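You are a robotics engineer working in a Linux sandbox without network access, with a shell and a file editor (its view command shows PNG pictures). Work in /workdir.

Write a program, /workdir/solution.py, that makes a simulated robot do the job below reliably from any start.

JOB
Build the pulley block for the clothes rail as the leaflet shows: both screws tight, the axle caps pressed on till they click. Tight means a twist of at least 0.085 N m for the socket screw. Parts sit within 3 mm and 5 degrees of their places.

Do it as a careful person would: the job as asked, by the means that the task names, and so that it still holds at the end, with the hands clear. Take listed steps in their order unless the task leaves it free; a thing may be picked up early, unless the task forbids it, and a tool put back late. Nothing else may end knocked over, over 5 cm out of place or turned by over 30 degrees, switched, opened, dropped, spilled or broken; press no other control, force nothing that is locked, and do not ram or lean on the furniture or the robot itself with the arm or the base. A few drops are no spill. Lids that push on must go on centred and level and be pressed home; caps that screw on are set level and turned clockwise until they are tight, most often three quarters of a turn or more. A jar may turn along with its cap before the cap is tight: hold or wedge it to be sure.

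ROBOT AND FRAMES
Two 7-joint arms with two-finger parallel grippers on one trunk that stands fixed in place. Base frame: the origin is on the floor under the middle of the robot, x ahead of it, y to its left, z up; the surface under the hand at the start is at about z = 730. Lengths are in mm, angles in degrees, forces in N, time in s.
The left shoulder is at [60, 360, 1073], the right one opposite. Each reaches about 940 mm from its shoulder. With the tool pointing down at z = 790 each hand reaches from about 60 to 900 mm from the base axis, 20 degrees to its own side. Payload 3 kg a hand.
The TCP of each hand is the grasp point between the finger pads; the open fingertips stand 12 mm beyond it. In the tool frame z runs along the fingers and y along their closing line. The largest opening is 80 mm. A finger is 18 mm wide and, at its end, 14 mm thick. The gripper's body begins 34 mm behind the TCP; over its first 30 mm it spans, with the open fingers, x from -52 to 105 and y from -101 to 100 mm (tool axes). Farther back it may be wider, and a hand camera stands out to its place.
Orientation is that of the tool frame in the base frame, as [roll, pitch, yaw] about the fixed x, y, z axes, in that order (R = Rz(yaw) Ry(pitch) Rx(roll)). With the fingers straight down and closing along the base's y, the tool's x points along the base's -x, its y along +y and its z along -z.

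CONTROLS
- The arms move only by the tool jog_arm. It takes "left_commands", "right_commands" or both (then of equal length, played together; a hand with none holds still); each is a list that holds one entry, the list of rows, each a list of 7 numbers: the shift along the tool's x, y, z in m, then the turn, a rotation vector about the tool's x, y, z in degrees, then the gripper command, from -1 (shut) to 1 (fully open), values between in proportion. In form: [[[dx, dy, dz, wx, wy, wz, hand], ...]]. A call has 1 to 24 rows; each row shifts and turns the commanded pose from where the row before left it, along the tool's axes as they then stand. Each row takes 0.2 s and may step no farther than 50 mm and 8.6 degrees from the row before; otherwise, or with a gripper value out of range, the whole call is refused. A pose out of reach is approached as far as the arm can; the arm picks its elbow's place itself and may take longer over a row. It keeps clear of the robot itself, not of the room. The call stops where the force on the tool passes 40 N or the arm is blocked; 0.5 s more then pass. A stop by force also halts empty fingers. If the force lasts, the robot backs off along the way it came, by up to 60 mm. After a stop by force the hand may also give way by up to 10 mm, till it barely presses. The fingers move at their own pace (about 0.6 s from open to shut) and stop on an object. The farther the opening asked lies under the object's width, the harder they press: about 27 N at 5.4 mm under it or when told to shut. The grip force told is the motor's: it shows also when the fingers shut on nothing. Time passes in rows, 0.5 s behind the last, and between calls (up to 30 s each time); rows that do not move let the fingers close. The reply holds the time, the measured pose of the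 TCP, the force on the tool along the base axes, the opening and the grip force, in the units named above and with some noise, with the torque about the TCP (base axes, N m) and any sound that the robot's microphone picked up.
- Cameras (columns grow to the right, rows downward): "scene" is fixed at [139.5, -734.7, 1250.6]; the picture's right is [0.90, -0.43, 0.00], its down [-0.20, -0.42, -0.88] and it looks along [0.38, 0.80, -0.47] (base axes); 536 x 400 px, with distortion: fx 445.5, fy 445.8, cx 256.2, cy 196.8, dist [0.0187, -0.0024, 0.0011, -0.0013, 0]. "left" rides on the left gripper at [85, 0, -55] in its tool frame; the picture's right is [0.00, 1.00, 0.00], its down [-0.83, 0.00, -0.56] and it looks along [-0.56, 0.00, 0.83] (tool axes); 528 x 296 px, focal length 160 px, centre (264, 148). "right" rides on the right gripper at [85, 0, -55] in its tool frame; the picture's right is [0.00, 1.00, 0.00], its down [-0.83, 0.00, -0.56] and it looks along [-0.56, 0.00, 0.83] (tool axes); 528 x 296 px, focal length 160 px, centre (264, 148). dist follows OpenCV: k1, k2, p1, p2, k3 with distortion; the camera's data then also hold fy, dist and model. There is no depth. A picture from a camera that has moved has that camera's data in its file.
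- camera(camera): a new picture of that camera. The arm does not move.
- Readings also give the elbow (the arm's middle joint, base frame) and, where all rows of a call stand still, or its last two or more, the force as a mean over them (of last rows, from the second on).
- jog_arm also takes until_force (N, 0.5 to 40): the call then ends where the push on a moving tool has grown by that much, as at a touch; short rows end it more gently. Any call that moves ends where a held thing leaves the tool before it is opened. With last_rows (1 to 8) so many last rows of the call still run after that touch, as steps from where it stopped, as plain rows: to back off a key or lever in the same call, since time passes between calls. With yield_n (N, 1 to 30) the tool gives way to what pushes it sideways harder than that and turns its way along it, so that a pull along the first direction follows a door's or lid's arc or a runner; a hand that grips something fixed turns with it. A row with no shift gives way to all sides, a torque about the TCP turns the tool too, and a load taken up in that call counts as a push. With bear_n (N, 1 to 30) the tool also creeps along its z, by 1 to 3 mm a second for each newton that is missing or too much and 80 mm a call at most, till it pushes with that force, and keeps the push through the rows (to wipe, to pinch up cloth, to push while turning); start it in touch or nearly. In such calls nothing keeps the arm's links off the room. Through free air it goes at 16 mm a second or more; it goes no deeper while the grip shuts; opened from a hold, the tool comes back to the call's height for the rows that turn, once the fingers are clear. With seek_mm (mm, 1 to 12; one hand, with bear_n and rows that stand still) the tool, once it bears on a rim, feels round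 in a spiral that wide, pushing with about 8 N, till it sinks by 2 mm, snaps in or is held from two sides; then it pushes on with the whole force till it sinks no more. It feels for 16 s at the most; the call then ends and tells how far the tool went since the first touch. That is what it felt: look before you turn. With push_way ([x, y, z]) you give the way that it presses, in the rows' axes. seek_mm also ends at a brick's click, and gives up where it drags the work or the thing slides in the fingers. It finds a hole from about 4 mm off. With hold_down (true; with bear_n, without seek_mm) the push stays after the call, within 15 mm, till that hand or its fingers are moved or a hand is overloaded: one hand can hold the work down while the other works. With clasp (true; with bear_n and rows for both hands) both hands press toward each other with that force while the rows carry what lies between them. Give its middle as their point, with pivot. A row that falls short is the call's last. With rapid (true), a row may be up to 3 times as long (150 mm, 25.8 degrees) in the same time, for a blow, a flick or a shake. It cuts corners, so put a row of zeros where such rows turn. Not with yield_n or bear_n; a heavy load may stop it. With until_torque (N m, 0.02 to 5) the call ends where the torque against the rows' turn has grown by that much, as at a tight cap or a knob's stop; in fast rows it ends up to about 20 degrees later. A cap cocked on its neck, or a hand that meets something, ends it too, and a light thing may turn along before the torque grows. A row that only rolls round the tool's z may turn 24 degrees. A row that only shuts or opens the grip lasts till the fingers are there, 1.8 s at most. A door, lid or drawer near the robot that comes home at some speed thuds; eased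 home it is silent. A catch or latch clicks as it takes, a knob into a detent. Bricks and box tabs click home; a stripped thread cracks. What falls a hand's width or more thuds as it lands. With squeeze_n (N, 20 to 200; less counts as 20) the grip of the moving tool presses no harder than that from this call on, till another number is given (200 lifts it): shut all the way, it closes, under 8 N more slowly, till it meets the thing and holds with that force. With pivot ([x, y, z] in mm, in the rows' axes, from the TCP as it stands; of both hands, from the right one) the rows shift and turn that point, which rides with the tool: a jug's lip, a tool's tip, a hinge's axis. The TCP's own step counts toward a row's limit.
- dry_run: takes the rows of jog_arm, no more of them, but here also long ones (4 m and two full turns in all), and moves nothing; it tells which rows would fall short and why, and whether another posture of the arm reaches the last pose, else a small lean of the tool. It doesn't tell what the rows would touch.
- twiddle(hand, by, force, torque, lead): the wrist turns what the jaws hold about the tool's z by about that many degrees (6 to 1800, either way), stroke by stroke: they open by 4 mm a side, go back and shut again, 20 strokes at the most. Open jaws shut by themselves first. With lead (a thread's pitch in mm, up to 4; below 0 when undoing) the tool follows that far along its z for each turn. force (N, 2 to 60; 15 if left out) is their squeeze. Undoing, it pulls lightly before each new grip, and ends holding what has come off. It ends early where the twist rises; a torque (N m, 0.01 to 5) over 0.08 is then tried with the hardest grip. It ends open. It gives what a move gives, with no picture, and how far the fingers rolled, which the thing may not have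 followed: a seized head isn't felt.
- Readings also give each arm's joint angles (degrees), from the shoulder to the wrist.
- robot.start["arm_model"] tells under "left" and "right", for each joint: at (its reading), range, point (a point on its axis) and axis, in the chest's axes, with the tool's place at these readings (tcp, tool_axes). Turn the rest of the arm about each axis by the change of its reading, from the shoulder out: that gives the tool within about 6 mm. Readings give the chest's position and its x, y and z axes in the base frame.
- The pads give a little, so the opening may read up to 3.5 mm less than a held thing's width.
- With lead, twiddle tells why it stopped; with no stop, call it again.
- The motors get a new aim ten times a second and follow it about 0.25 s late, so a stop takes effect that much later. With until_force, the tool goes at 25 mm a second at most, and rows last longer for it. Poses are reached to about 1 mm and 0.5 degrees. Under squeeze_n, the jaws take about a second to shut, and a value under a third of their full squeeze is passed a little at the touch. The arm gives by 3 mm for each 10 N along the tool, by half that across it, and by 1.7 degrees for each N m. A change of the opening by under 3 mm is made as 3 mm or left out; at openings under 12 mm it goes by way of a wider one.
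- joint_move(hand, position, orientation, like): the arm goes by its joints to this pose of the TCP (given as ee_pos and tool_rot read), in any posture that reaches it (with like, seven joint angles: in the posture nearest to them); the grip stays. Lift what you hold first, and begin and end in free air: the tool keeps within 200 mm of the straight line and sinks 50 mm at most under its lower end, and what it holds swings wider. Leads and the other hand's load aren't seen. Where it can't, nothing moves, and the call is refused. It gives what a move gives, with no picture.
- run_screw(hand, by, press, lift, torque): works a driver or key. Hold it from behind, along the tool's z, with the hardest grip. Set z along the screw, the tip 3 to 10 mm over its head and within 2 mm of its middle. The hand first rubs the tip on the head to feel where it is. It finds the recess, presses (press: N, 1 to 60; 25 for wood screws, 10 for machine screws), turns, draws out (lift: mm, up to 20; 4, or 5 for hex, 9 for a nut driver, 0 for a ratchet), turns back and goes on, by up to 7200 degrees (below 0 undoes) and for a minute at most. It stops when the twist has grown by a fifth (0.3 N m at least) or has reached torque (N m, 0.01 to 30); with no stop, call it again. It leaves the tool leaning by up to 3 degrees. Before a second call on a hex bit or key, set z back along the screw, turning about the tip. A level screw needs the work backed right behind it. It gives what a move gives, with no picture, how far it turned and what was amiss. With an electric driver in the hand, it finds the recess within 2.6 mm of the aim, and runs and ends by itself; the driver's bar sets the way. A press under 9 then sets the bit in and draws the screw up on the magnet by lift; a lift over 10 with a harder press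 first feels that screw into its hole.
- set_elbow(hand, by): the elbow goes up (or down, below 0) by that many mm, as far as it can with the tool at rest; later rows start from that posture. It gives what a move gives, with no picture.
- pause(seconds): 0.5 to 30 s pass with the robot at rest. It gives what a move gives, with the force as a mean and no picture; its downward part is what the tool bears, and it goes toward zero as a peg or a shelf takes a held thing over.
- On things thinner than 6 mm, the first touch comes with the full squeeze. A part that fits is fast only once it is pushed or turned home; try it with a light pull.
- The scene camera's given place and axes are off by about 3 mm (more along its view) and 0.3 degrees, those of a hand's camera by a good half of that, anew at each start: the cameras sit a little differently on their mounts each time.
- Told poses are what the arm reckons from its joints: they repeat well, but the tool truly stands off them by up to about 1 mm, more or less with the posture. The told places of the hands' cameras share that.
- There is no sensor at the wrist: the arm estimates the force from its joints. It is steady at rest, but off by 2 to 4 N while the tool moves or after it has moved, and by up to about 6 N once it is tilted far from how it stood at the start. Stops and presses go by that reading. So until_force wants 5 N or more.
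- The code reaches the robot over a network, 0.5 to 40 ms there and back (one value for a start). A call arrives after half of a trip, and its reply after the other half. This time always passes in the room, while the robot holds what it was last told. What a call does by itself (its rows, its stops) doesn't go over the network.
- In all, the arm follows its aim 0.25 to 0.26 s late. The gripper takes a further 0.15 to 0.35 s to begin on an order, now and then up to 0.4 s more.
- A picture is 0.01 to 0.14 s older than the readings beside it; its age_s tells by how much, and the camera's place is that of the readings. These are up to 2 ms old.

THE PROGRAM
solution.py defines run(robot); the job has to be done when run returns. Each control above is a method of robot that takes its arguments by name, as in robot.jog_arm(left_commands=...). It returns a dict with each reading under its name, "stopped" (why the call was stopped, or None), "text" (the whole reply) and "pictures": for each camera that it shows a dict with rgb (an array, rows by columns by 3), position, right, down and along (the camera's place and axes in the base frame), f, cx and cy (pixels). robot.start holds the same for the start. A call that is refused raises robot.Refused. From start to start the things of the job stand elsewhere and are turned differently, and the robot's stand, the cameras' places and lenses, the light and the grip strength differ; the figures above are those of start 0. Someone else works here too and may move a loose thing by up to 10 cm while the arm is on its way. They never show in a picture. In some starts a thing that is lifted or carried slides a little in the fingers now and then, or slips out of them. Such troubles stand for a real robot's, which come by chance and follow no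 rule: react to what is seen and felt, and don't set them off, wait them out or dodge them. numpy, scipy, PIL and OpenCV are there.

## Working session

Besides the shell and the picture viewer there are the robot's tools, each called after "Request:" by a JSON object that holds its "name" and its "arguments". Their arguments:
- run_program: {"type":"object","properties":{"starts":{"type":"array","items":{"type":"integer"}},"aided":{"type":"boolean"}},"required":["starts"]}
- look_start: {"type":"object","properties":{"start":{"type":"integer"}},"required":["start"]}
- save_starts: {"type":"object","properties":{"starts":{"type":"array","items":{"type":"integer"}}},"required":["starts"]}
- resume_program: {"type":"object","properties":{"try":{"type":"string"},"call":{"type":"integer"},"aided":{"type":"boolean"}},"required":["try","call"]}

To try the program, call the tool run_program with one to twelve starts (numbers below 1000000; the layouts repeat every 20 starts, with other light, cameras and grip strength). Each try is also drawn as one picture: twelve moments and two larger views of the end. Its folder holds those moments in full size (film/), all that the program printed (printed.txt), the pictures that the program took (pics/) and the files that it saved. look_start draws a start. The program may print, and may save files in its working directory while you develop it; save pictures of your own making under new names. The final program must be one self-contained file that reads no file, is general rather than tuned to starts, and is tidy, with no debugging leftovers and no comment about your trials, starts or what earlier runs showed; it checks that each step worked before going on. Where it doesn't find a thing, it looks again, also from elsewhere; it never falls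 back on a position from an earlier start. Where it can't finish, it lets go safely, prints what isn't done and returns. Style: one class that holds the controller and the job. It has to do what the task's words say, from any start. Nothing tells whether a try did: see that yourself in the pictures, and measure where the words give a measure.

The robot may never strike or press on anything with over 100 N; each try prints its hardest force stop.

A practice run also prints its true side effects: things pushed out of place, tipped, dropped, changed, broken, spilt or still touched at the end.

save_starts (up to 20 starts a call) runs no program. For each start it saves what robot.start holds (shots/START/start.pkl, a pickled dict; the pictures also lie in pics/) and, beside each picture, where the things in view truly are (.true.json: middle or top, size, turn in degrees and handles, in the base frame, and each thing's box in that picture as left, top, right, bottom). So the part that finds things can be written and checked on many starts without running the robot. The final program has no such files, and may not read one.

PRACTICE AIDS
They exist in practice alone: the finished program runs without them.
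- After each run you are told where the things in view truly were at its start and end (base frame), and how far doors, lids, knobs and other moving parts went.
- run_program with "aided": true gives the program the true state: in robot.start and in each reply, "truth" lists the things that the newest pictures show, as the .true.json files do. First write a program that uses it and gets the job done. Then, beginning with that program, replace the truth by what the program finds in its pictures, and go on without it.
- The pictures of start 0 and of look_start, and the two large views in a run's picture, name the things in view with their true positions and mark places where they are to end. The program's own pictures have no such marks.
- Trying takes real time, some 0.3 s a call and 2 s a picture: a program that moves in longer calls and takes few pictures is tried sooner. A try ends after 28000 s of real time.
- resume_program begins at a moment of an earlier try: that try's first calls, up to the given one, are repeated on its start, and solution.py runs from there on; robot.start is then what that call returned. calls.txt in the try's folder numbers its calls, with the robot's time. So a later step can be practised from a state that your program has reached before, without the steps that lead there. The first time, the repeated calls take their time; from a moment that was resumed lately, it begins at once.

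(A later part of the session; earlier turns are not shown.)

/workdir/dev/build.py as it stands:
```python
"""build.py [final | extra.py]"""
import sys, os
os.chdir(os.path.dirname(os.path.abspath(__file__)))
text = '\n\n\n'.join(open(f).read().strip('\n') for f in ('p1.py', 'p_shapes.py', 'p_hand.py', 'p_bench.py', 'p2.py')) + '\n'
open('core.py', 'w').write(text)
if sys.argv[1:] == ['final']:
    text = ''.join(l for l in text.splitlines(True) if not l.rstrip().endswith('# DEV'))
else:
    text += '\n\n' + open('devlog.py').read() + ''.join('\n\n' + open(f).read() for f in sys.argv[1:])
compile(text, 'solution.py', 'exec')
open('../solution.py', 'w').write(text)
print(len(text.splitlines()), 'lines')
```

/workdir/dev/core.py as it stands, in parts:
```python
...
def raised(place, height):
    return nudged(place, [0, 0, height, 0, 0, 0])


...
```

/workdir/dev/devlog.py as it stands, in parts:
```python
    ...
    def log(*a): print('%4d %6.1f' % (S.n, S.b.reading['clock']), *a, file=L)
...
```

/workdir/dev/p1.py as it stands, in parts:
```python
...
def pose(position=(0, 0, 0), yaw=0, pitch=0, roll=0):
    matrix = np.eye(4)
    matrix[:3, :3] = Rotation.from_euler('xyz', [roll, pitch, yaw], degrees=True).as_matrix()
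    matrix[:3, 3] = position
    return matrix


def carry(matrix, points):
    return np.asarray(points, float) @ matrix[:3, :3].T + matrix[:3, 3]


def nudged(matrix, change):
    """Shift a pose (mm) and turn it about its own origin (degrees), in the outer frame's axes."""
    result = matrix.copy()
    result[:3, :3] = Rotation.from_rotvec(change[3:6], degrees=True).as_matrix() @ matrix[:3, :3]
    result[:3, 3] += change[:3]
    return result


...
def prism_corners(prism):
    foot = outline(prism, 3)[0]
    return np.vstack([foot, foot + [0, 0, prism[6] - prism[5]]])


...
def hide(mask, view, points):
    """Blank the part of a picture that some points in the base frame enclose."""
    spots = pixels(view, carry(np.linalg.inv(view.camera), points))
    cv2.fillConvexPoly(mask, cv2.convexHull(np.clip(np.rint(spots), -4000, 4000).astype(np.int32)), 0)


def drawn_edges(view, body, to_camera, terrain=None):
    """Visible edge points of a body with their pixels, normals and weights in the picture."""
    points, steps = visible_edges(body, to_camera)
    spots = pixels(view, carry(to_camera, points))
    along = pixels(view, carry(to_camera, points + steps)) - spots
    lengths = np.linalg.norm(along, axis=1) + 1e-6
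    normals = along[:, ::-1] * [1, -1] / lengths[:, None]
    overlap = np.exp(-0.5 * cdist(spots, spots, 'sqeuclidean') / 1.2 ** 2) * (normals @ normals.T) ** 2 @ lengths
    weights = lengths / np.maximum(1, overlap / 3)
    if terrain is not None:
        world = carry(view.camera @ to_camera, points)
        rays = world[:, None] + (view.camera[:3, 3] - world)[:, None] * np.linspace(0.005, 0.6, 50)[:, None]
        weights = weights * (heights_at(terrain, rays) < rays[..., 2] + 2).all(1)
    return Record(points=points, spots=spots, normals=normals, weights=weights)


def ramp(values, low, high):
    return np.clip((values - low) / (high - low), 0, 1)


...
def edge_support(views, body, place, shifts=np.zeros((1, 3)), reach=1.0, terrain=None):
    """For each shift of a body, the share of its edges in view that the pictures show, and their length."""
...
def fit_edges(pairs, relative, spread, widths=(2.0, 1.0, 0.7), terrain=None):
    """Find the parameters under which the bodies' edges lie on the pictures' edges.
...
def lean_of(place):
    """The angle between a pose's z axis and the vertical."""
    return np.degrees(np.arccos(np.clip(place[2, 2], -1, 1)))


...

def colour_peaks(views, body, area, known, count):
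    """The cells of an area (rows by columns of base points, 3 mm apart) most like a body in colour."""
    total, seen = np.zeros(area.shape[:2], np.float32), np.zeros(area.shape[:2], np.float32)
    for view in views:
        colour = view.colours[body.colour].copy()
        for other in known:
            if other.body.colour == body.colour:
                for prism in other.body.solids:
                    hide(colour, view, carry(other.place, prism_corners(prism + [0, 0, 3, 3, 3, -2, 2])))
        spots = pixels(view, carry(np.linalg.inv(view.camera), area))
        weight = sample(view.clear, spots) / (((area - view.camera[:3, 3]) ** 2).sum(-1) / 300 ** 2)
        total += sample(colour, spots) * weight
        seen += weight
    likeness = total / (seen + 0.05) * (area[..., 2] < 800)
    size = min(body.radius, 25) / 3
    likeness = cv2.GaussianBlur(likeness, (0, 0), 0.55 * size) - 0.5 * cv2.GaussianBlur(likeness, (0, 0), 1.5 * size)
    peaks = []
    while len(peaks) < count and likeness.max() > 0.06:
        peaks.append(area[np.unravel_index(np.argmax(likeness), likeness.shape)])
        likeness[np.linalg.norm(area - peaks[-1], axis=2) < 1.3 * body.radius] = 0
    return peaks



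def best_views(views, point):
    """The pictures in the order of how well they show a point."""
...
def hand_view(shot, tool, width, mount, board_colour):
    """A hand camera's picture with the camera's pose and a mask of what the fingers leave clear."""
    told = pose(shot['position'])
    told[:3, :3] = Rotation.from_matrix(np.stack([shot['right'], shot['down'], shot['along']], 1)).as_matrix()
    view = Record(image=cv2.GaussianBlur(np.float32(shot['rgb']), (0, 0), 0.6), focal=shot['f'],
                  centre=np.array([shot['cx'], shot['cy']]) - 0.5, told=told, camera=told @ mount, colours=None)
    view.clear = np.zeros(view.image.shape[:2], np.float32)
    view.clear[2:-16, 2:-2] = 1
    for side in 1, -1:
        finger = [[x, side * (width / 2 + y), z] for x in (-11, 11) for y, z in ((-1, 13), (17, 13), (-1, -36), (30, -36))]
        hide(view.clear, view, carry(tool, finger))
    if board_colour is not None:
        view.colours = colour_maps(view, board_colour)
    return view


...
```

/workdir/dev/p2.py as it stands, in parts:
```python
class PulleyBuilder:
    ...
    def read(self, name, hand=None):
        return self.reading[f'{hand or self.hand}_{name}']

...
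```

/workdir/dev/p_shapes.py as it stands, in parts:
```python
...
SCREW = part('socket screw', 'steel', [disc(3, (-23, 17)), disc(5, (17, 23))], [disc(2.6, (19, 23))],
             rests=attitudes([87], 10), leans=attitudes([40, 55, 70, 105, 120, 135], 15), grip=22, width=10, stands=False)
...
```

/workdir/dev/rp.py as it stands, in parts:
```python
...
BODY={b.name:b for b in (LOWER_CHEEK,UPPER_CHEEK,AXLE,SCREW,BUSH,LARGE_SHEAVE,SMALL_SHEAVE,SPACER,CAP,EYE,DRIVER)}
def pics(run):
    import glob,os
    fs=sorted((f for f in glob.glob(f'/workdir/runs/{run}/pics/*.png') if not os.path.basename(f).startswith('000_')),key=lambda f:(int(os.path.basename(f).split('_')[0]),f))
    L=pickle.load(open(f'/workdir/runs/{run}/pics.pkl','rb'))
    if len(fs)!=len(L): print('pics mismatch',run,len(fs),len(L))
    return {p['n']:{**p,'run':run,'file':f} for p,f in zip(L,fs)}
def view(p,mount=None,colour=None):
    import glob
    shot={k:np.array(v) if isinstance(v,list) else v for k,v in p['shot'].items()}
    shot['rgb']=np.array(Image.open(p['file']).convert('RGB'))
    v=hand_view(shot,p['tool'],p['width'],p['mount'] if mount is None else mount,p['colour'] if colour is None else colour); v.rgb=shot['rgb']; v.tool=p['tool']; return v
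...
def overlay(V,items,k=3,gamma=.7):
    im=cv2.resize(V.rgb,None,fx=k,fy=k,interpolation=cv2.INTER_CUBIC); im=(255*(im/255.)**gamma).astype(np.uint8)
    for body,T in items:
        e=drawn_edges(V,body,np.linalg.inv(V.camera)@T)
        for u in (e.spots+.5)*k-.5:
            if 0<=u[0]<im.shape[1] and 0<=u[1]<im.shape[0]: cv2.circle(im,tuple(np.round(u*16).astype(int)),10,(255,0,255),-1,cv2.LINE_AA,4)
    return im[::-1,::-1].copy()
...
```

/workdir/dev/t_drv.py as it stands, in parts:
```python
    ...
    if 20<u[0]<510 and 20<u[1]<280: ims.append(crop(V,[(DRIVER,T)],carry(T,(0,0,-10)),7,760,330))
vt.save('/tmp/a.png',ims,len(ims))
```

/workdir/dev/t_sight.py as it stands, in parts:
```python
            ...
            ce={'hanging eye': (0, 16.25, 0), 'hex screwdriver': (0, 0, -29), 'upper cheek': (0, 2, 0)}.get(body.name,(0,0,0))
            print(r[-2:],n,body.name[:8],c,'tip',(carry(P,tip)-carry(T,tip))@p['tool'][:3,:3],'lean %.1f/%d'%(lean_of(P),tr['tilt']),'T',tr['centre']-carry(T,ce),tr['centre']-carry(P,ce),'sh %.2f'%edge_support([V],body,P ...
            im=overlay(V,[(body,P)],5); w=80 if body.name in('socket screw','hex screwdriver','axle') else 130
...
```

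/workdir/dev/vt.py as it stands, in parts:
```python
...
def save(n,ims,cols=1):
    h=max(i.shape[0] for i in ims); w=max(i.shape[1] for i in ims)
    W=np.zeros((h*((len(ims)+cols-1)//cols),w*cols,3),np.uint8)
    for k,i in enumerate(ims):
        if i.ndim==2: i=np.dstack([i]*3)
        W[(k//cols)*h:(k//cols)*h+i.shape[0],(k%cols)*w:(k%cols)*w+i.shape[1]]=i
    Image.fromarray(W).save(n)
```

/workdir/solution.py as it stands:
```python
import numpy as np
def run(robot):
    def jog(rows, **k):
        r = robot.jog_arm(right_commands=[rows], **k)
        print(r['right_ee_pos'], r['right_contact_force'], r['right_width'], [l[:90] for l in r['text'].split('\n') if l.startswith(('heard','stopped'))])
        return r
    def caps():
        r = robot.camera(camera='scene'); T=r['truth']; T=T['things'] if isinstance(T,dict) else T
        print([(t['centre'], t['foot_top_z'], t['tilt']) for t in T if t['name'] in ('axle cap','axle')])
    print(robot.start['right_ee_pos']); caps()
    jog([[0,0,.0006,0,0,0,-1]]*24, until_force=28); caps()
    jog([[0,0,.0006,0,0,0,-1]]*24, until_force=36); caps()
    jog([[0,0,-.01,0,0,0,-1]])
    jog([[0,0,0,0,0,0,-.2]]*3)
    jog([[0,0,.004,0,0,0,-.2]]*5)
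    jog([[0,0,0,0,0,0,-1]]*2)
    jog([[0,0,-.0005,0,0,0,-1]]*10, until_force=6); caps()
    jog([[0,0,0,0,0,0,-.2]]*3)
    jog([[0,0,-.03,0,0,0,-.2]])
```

Request:
{"name": "resume_program", "arguments": {"try": "014_start64", "call": 337, "aided": true}}

```text
start 64: the program ran to its end; ended at 639 s after 13 calls; force stops 1, the hardest at 40 N; side effects: none; picture: runs/016_start64/film.png
truly, at the start (base frame, mm): upper cheek middle [673.0, -99.0, 758.0], turned -90.0 degrees; axle middle [495.0, 65.0, 769.0], turned -90.0 degrees; flanged bush middle [424.0, 128.0, 751.0], turned 23.0 degrees; large sheave middle [598.0, 224.0, 737.0], turned -99.0 degrees; axle middle [550.0, 65.0, 769.0], turned -90.0 degrees; flanged bush middle [372.0, -65.0, 751.0], turned 38.0 degrees; small sheave middle [660.0, 33.0, 749.0], turned -130.0 degrees; hanging eye middle [452.0, -93.0, 753.0], turned 34.0 degrees; spacer middle [539.0, 213.0, 740.0], turned 0.0 degrees; axle cap middle [426.0, -318.0, 748.0], turned -143.0 degrees; socket screw middle [545.0, -265.0, 769.0], turned -90.0 degrees; axle cap middle [431.0, -236.0, 748.0], turned 12.0 degrees; socket screw middle [595.0, -265.0, 769.0], turned -90.0 degrees; hex screwdriver middle [640.0, -355.0, 815.0], turned -90.0 degrees; lower cheek middle [575.0, -99.0, 748.0], turned -90.0 degrees; pulley leaflet middle [899.0, -103.0, 863.0], turned -85.0 degrees
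truly, at the end (base frame, mm): upper cheek middle [576.0, -99.0, 778.0], turned -91.0 degrees; large sheave middle [576.0, -76.0, 763.0], turned -99.0 degrees; axle middle [575.0, -76.0, 769.0], turned -91.0 degrees; small sheave middle [575.0, -126.0, 763.0], turned -128.0 degrees; hanging eye middle [576.0, -15.0, 761.0], turned -90.0 degrees; spacer middle [574.0, -166.0, 761.0], turned -175.0 degrees; axle cap middle [575.0, -76.0, 791.0], turned -143.0 degrees; socket screw middle [575.0, -166.0, 767.0], turned 83.0 degrees; axle cap middle [575.0, -126.0, 792.0], turned 12.0 degrees; socket screw middle [576.0, -30.0, 767.0], turned 83.0 degrees; lower cheek middle [575.0, -99.0, 748.0], turned -90.0 degrees; pulley board middle [545.0, -100.0, 760.0], turned -90.0 degrees; pulley leaflet middle [899.0, -103.0, 863.0], turned -85.0 degrees
[575.5, -127.0, 810.6]
[([575.0, -126.0, 769.0], [746.0, 792.0], 0), ([575.0, -76.0, 769.0], [746.0, 792.0], 0), ([575.0, -76.0, 791.0], [784.0, 797.0], 0), ([575.0, -126.0, 792.0], [786.0, 798.0], 0)]
[576.0, -126.9, 810.6] [-0.7, -0.9, 3.5] 0.0 ['stopped in row 21 (right hand): the force on the tool changed by as much as was asked; the']
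[([575.0, -126.0, 769.0], [746.0, 792.0], 0), ([575.0, -76.0, 769.0], [746.0, 792.0], 0), ([575.0, -76.0, 791.0], [784.0, 797.0], 0), ([575.0, -126.0, 792.0], [785.0, 798.0], 0)]
[577.0, -127.0, 810.2] [-6.0, -2.8, 37.1] 0.0 []
[([575.0, -126.0, 769.0], [746.0, 792.0], 1), ([576.0, -76.0, 769.0], [746.0, 792.0], 0), ([576.0, -76.0, 791.0], [784.0, 797.0], 0), ([576.0, -126.0, 792.0], [785.0, 798.0], 1)]
[575.9, -126.7, 810.4] [-1.5, -1.2, 14.4] 0.0 []
[575.9, -126.7, 810.6] [-0.9, 0.0, 0.5] 32.0 []
[574.4, -126.0, 796.1] [-11.1, 0.0, 28.9] 32.2 []
[575.4, -125.9, 796.6] [-5.7, -0.4, 14.0] 23.4 ['stopped in row 1 (right hand): the force on the tool passed its limit at 40 N (the reading']
[575.0, -125.9, 800.8] [-2.0, -0.6, 1.4] 17.8 []
[([575.0, -126.0, 773.0], [750.0, 796.0], 0), ([575.0, -76.0, 769.0], [746.0, 792.0], 0), ([575.0, -76.0, 791.0], [784.0, 797.0], 0), ([575.0, -126.0, 796.0], [790.0, 803.0], 0)]
[575.1, -125.9, 800.8] [-2.0, -0.7, 1.4] 31.8 []
[574.8, -126.1, 830.4] [-0.1, -1.3, 1.0] 31.8 []
```

```bash
cd /workdir/dev; cp p2.py p2_v1.py; cp p1.py p1_v1.py; python3 - <<'E'
s=open('p1.py').read()
s=s.replace('''def drawn_edges(view''','''def hide_body(mask, view, body, place, margin):
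    for prism in body.solids:
        hide(mask, view, carry(place, prism_corners(prism + margin * np.array([0, 0, 1, 1, 1, -1, 1]))))


def drawn_edges(view''',1)
s=s.replace('''                for prism in other.body.solids:
                    hide(colour, view, carry(other.place, prism_corners(prism + [0, 0, 3, 3, 3, -2, 2])))
''','''                hide_body(colour, view, other.body, other.place, 2.5)
''')
s=s.replace('''def colour_peaks(views''','''def fit_held(view, body, tool, hold):
    """How a thing sits in the fingers, from a picture: it may have slid down or swivelled between the pads."""
    pads, slides, guesses = tool @ pose((0, 0, 5)), np.outer(np.arange(-3, 12.5, 0.5), [0, 0, -1]), []
    for swivel in range(-24, 25, 3):
        place = pads @ pose(pitch=swivel) @ np.linalg.inv(pads) @ tool @ hold
        changed = (slides[:, 2] != 0) | (swivel != 0)
        scores = edge_support([view], body, place, slides)[0] - 0.05 * changed - 0.003 * abs(swivel)
        best = np.argmax(scores)
        guesses.append((scores[best], changed[best], np.linalg.inv(pads) @ nudged(place, [*slides[best], 0, 0, 0])))
    _, changed, guess = max(guesses, key=lambda guess: guess[0])
    tilt = 2.5 if changed or body is SCREW else 0.5
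    change = fit_edges([(view, body)], lambda change: [np.linalg.inv(view.camera) @ pads @ nudged(np.eye(4), change) @ guess],
                       [0.7, 0.7, 0.5, tilt, tilt, 0], (2, 1.4, 1, 0.7))
    return np.linalg.inv(tool) @ pads @ nudged(np.eye(4), change) @ guess


def favour_news(view, earlier):
    """Play down the colours in a picture wherever an earlier one from the same place showed the same."""
    now, before = (np.log(image + 6) for image in (view.image, earlier.image))
    window = np.ones((3, 3))
    now -= cv2.medianBlur(np.uint8(np.clip(128 + 100 * (now - before), 0, 255)), 31) / np.float32(100) - 1.28
    change = np.maximum(now - cv2.dilate(before, window), cv2.erode(before, window) - now).max(2)
    news = cv2.dilate(ramp(change, 0.06, 0.15), window)
    view.colours = {name: colour * (0.25 + 0.75 * news) for name, colour in view.colours.items()}


def colour_peaks(views''',1)
s=s.replace("    return peaks\n\n\n\n","    return peaks\n\n\n")
s=s.replace("told=told, camera=told @ mount, colours=None)","tool=tool, told=told, camera=told @ mount, colours=None)")
open('p1.py','w').write(s)
E
python3 build.py; cat > t_held2.py <<'E'
from rp import *
import sys, vt
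ims=[]
for r in sys.argv[2:]:
    for n,p in pics(r).items():
        if p['held'] and (p['held'][0] in sys.argv[1].split(',') or sys.argv[1]=='all'):
            V=view(p); body=BODY[p['held'][0]]; T=p['tool']@p['held'][1]
            t=time.time(); H=fit_held(V,body,p['tool'],p['held'][1]); t=time.time()-t; P=p['tool']@H
            tip=[0,0,body.solids[:,5].min()]
            tr=min((t for t in p['truth'] if t['name']==body.name),key=lambda t:np.linalg.norm(t['centre']-P[:3,3]))
            ce={'hanging eye': (0, 16.25, 0), 'hex screwdriver': (0, 0, -29), 'upper cheek': (0, 2, 0)}.get(body.name,(0,0,0))
            print(r[-2:],n,body.name[:8],'tip',(carry(P,tip)-carry(T,tip))@p['tool'][:3,:3],'lean %.1f/%d'%(lean_of(P),tr['tilt']),'T',tr['centre']-carry(T,ce),tr['centre']-carry(P,ce),'sh %.2f %.1fs'%(edge_support([V],body,P)[0][0],t))
            im=overlay(V,[(body,P)],5); w=80 if body.name in('socket screw','hex screwdriver','axle') else 130
            im=im[60*5:(170 if w==80 else 200)*5,(264-w//2)*5:(264+w//2)*5]; ims.append(cv2.resize(im,(300,410))); cv2.putText(ims[-1],str(n),(5,20),0,.7,(0,255,255),2)
vt.save('/tmp/a.png',ims[:28],7)
E
python3 t_held2.py all 015_start62 015_start65 015_start67
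```

```text
1213 lines
62 43 socket s tip [-0.7 -1.  -0.1] lean 1.4/2 T [-0.7 -0.6  0.3] [-1.2 -0.9  0.2] sh 0.53 0.0s
62 45 socket s tip [-0.  -0.7 -0. ] lean 1.1/2 T [-1.  -0.5  0.3] [-1.3 -0.5  0.2] sh 0.56 0.0s
62 47 socket s tip [-1.  -1.  -0.1] lean 1.5/2 T [-0.5 -0.5  0.3] [-1.1 -1.   0.2] sh 0.58 0.0s
62 50 socket s tip [-0.5 -0.1 -0.2] lean 0.6/2 T [-0.7 -0.6  0.4] [-1.  -1.   0.2] sh 0.46 0.0s
62 52 socket s tip [-0.6  0.1 -0.1] lean 0.9/3 T [-0.7 -0.7  0.8] [-1.  -1.1  0.6] sh 0.50 0.0s
62 54 socket s tip [ 2.2 -0.3 -0.4] lean 2.9/3 T [-0.1 -0.4  0.5] [-0.1  0.5  0.1] sh 0.52 0.0s
62 71 hex scre tip [ 9.3 -0.3 -3.2] lean 4.7/0 T [-0.4  0.  -0.3] [ 0.4  3.6 -3.3] sh 0.57 0.1s
62 73 hex scre tip [ 9.9 -0.4 -3.3] lean 5.1/0 T [-0.4  0.2  0.2] [ 0.5  3.9 -2.9] sh 0.56 0.1s
62 75 hex scre tip [ 8.6 -0.1 -3.2] lean 4.4/0 T [ 0.4  0.8 -0.4] [ 1.3  4.  -3.5] sh 0.57 0.1s
62 93 axle tip [-0.1 -0.8  0.3] lean 0.2/0 T [0.4 0.3 0.2] [1.2 0.3 0.4] sh 0.76 0.0s
62 111 flanged  tip [ 0.4 -0.4 -0.4] lean 3.2/0 T [-0.3  0.6 -0.1] [ 0.3  0.6 -0.5] sh 0.75 0.0s
62 129 large sh tip [-0.  -0.8 -0. ] lean 0.3/0 T [0.4 0.1 0.1] [1.2 0.3 0. ] sh 0.35 0.1s
62 164 hanging  tip [ 0.5 -1.  -0.2] lean 1.1/0 T [ 0.7 -1.4  0.1] [-0.3 -0.8 -0.4] sh 0.70 0.1s
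62 186 spacer tip [ 0.3 -0.8 -0.4] lean 2.7/1 T [ 0.2 -1.   0.4] [-0.6 -1.1  0. ] sh 0.72 0.0s
67 44 socket s tip [-0.9 -0.1  0.1] lean 1.2/0 T [-1.5  1.5  0.2] [-1.6  1.1  0.3] sh 0.65 0.0s
67 46 socket s tip [-0.6 -0.3  0.2] lean 1.0/0 T [-0.7  0.7  0. ] [-0.9  0.5  0.2] sh 0.69 0.0s
67 48 socket s tip [-0.6 -0.   0.1] lean 1.0/0 T [-1.2  0.9 -0.5] [-1.1  0.6 -0.3] sh 0.68 0.0s
67 51 socket s tip [0.4 0.2 0.1] lean 0.7/0 T [-1.3  1.4 -0.2] [-1.3  1.6 -0.1] sh 0.53 0.1s
67 53 socket s tip [ 0.9 -0.1  0.1] lean 1.0/0 T [-1.3  1.1 -0.2] [-1.3  1.6 -0.1] sh 0.55 0.0s
67 55 socket s tip [-0.6  0.   0. ] lean 0.6/0 T [-0.6  1.1  0.2] [-0.7  0.8  0.2] sh 0.57 0.0s
67 72 hex scre tip [ 8.6 -0.4 -3. ] lean 4.3/0 T [-0.2  1.4 -0.4] [ 1.   4.7 -3.3] sh 0.61 0.1s
67 74 hex scre tip [ 8.8 -0.5 -3. ] lean 4.4/0 T [ 0.5  2.  -0.2] [ 1.6  5.5 -3. ] sh 0.59 0.1s
67 76 hex scre tip [ 8.4  0.1 -3.1] lean 4.2/0 T [ 0.3  2.5 -0.1] [ 1.7  5.5 -3. ] sh 0.57 0.1s
67 94 axle tip [0.  0.1 0.1] lean 0.1/0 T [-0.1 -0.2  0.4] [-0.2 -0.3  0.5] sh 0.45 0.0s
67 112 flanged  tip [ 0.1  0.3 -0. ] lean 0.2/0 T [ 0.4 -0.3  0.4] [ 0.1 -0.3  0.4] sh 0.69 0.1s
67 130 large sh tip [0.3 0.2 0.3] lean 0.3/0 T [ 0.8 -1.2 -0.2] [ 0.7 -1.6  0.1] sh 0.35 0.2s
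67 148 hanging  tip [2.6 0.3 5.7] lean 9.0/0 T [ 0.4  0.2 -0.3] [ 0.3 -0.5  2.9] sh 0.56 0.1s
67 170 spacer tip [-0.4 -0.7  0.1] lean 0.2/1 T [-1.3  0.3  0.5] [-1.7  0.9  0.4] sh 0.44 0.0s
```

View /tmp/a.png

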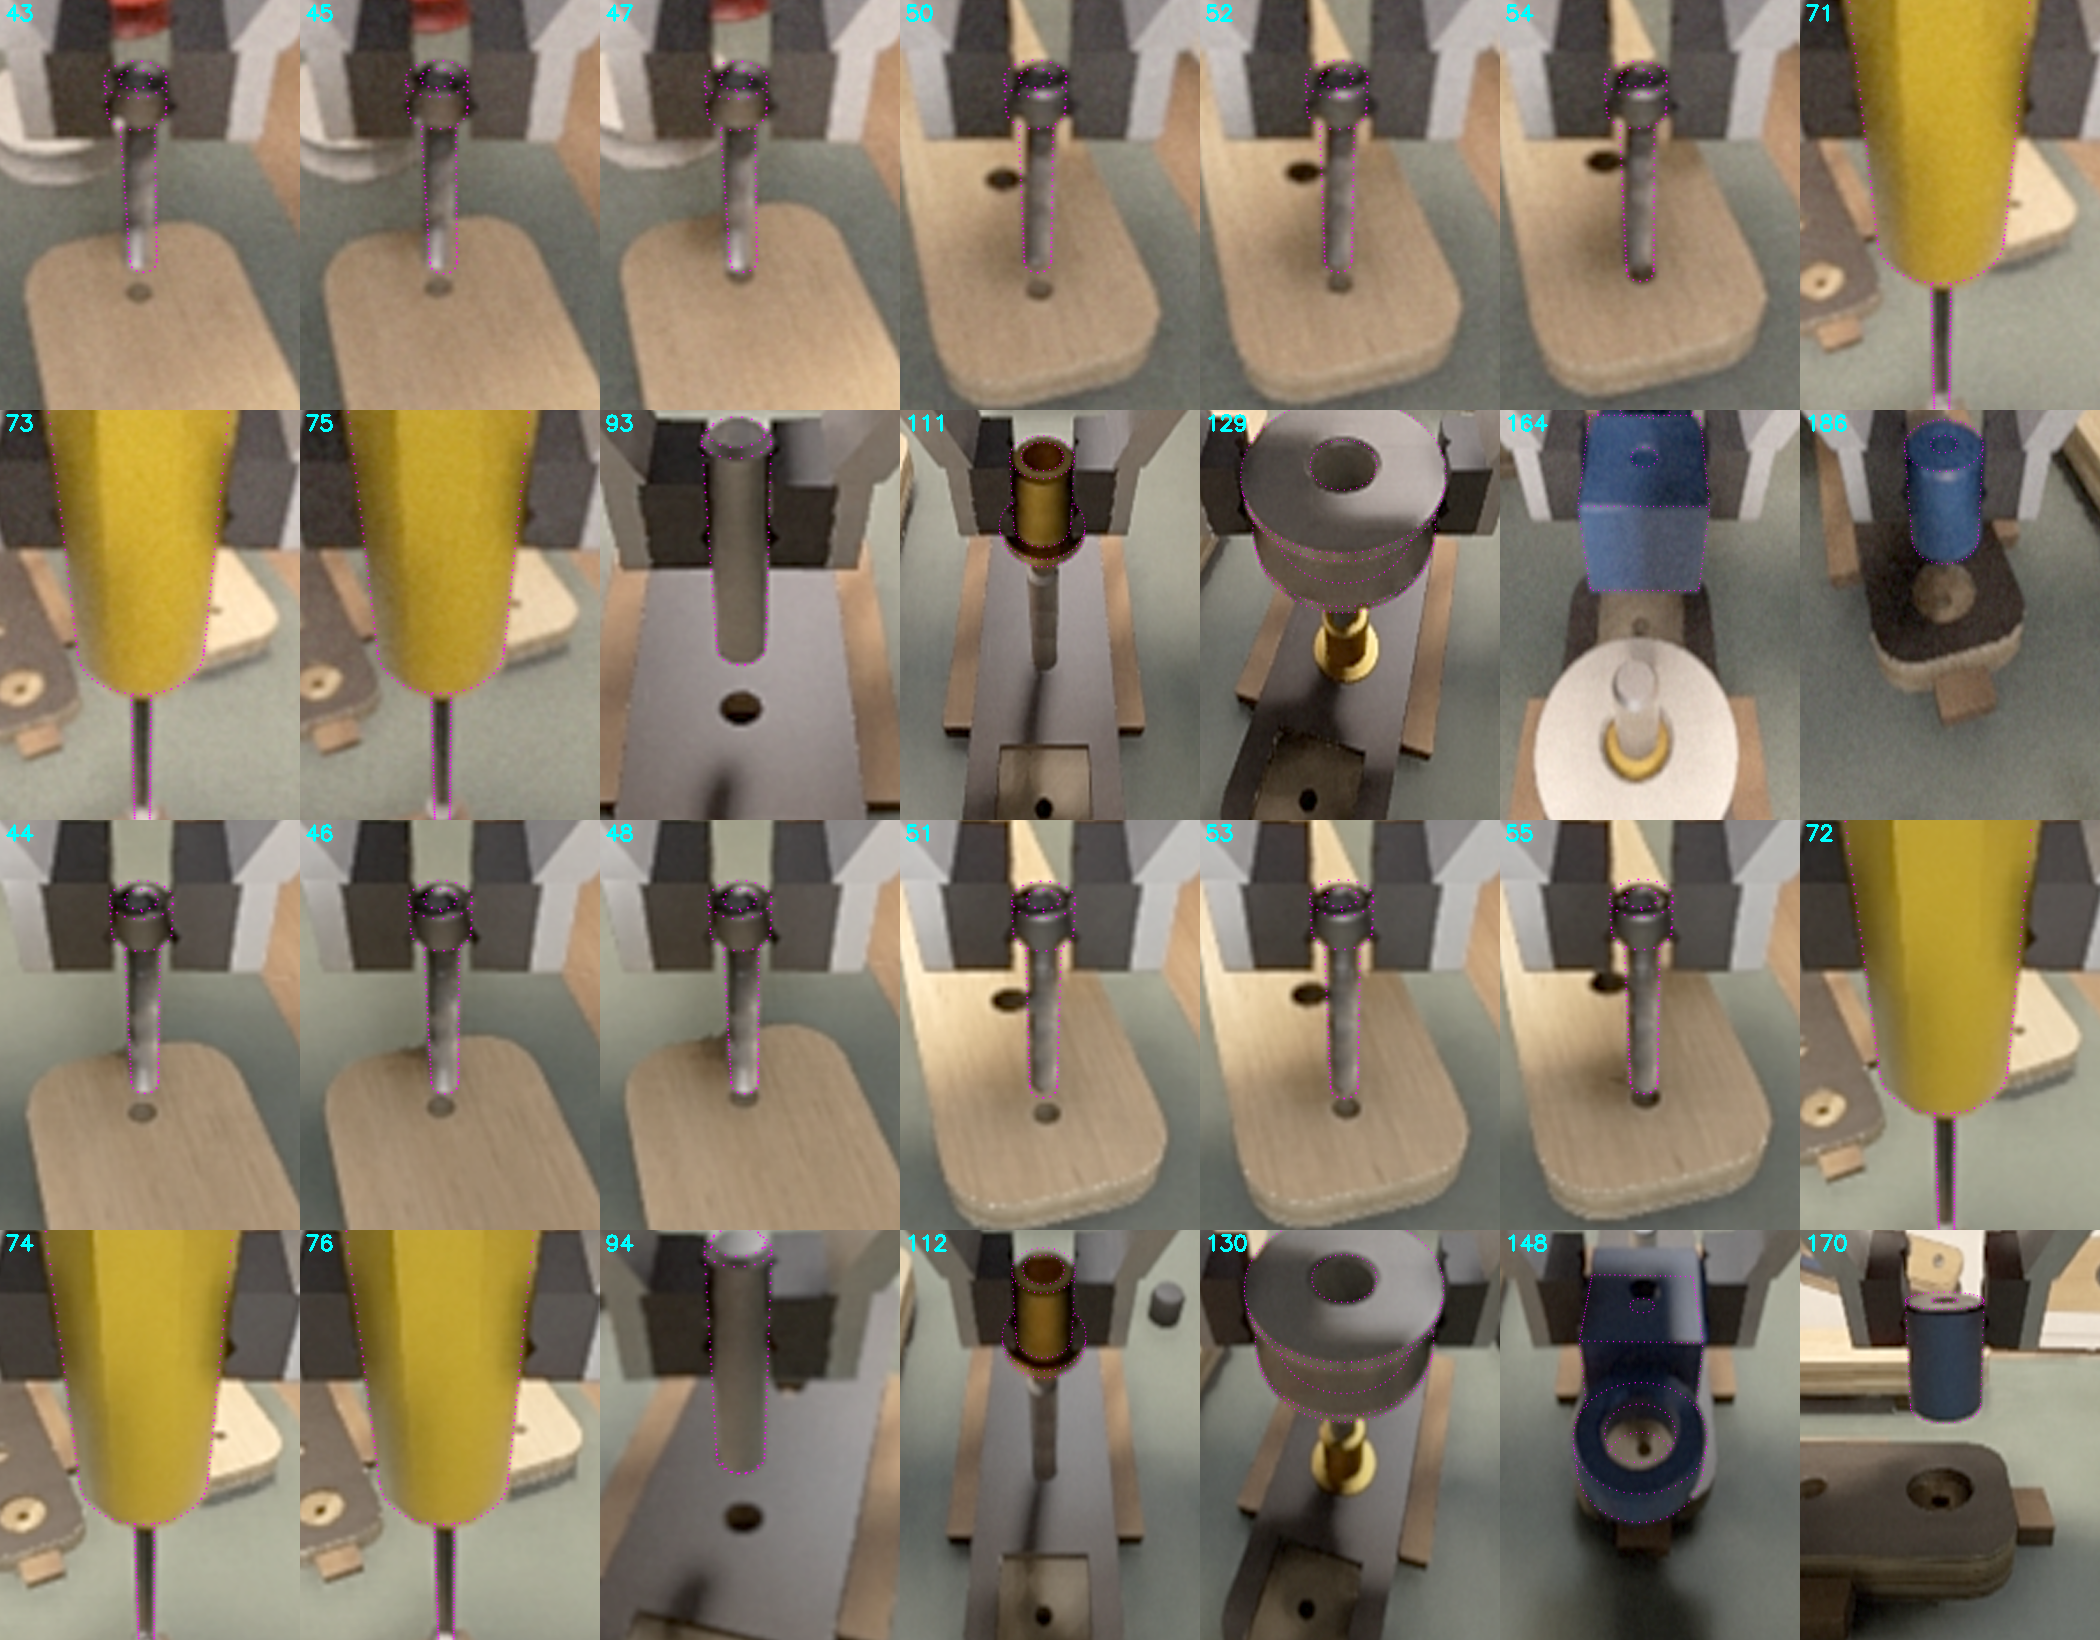

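```bash
cd /workdir/dev; python3 - <<'E'
s=open('p1.py').read()
a=s.index('def fit_held'); b=s.index('def favour_news')
s=s[:a]+'''def fit_held(view, body, tool, hold):
    """How a thing sits in the fingers, from a picture: it may have slid down or tilted between the pads."""
    pads, slides = tool @ pose((0, 0, 5)), np.arange(-3, 12.5, 0.5)
    shares = edge_support([view], body, tool @ hold, np.outer(slides, [0, 0, -1]))[0]
    slide = slides[np.argmax(shares + 0.05 * (slides == 0))]
    guess = np.linalg.inv(pads) @ raised(tool @ hold, -slide)
    tilt = min(2.5, 100 / body.radius) if slide or body is SCREW else 0.5
    change = fit_edges([(view, body)], lambda change: [np.linalg.inv(view.camera) @ pads @ nudged(np.eye(4), change) @ guess],
                       [0.7, 0.7, 0.5, tilt, tilt, 0], (2, 1.4, 1, 0.7))
    return np.linalg.inv(tool) @ pads @ nudged(np.eye(4), change) @ guess


'''+s[b:]
open('p1.py','w').write(s)
E
python3 build.py;  python3 t_held2.py all 015_start62 015_start65 015_start67
```

```text
1209 lines
62 43 socket s tip [-0.7 -1.  -0.1] lean 1.4/2 T [-0.7 -0.6  0.3] [-1.2 -0.9  0.2] sh 0.53 0.0s
62 45 socket s tip [-0.  -0.7 -0. ] lean 1.1/2 T [-1.  -0.5  0.3] [-1.3 -0.5  0.2] sh 0.56 0.0s
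62 47 socket s tip [-1.  -1.  -0.1] lean 1.5/2 T [-0.5 -0.5  0.3] [-1.1 -1.   0.2] sh 0.58 0.0s
62 50 socket s tip [-0.5 -0.1 -0.2] lean 0.6/2 T [-0.7 -0.6  0.4] [-1.  -1.   0.2] sh 0.46 0.0s
62 52 socket s tip [-0.6  0.1 -0.1] lean 0.9/3 T [-0.7 -0.7  0.8] [-1.  -1.1  0.6] sh 0.50 0.0s
62 54 socket s tip [ 2.2 -0.3 -0.4] lean 2.9/3 T [-0.1 -0.4  0.5] [-0.1  0.5  0.1] sh 0.52 0.0s
62 71 hex scre tip [ 0.6 -0.4 -0.3] lean 0.1/0 T [-0.4  0.  -0.3] [-0.7  0.6 -0.6] sh 0.45 0.0s
62 73 hex scre tip [ 0.4 -0.4 -0.8] lean 0.1/0 T [-0.4  0.2  0.2] [-0.7  0.7 -0.6] sh 0.47 0.0s
62 75 hex scre tip [ 0.3 -0.1 -0.5] lean 0.1/0 T [ 0.4  0.8 -0.4] [ 0.2  1.2 -0.9] sh 0.47 0.0s
62 93 axle tip [-0.1 -0.8  0.3] lean 0.2/0 T [0.4 0.3 0.2] [1.2 0.3 0.4] sh 0.76 0.0s
62 111 flanged  tip [-0.4 -0.7 -0.3] lean 0.2/0 T [-0.3  0.6 -0.1] [ 0.4  1.  -0.3] sh 0.70 0.0s
62 129 large sh tip [-0.  -0.8 -0. ] lean 0.3/0 T [0.4 0.1 0.1] [1.2 0.3 0. ] sh 0.35 0.0s
62 164 hanging  tip [ 0.5 -1.  -0.2] lean 1.1/0 T [ 0.7 -1.4  0.1] [-0.3 -0.8 -0.4] sh 0.70 0.0s
62 186 spacer tip [-0.7 -0.7 -0.3] lean 0.3/1 T [ 0.2 -1.   0.4] [-0.6 -1.6  0.2] sh 0.67 0.0s
67 44 socket s tip [-0.9 -0.1  0.1] lean 1.2/0 T [-1.5  1.5  0.2] [-1.6  1.1  0.3] sh 0.65 0.0s
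67 46 socket s tip [-0.6 -0.3  0.2] lean 1.0/0 T [-0.7  0.7  0. ] [-0.9  0.5  0.2] sh 0.69 0.0s
67 48 socket s tip [-0.6 -0.   0.1] lean 1.0/0 T [-1.2  0.9 -0.5] [-1.1  0.6 -0.3] sh 0.68 0.0s
67 51 socket s tip [0.4 0.2 0.1] lean 0.7/0 T [-1.3  1.4 -0.2] [-1.3  1.6 -0.1] sh 0.53 0.0s
67 53 socket s tip [ 0.9 -0.1  0.1] lean 1.0/0 T [-1.3  1.1 -0.2] [-1.3  1.6 -0.1] sh 0.55 0.0s
67 55 socket s tip [-0.6  0.   0. ] lean 0.6/0 T [-0.6  1.1  0.2] [-0.7  0.8  0.2] sh 0.57 0.0s
67 72 hex scre tip [ 1.1 -0.2 -0.7] lean 0.4/0 T [-0.2  1.4 -0.4] [ 0.   2.2 -1.1] sh 0.51 0.0s
67 74 hex scre tip [ 1.3 -0.4 -0.4] lean 0.5/0 T [ 0.5  2.  -0.2] [ 0.6  2.9 -0.6] sh 0.49 0.0s
67 76 hex scre tip [ 0.8  0.2 -0.6] lean 0.3/0 T [ 0.3  2.5 -0.1] [ 0.6  3.  -0.7] sh 0.48 0.0s
67 94 axle tip [0.  0.1 0.1] lean 0.1/0 T [-0.1 -0.2  0.4] [-0.2 -0.3  0.5] sh 0.45 0.0s
67 112 flanged  tip [ 0.1  0.3 -0. ] lean 0.2/0 T [ 0.4 -0.3  0.4] [ 0.1 -0.3  0.4] sh 0.69 0.0s
67 130 large sh tip [0.3 0.2 0.3] lean 0.3/0 T [ 0.8 -1.2 -0.2] [ 0.7 -1.6  0.1] sh 0.35 0.0s
67 148 hanging  tip [-0.   0.2  0.8] lean 0.4/0 T [ 0.4  0.2 -0.3] [0.3 0.3 0.4] sh 0.53 0.0s
67 170 spacer tip [-0.4 -0.7  0.1] lean 0.2/1 T [-1.3  0.3  0.5] [-1.7  0.9  0.4] sh 0.44 0.0s
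```

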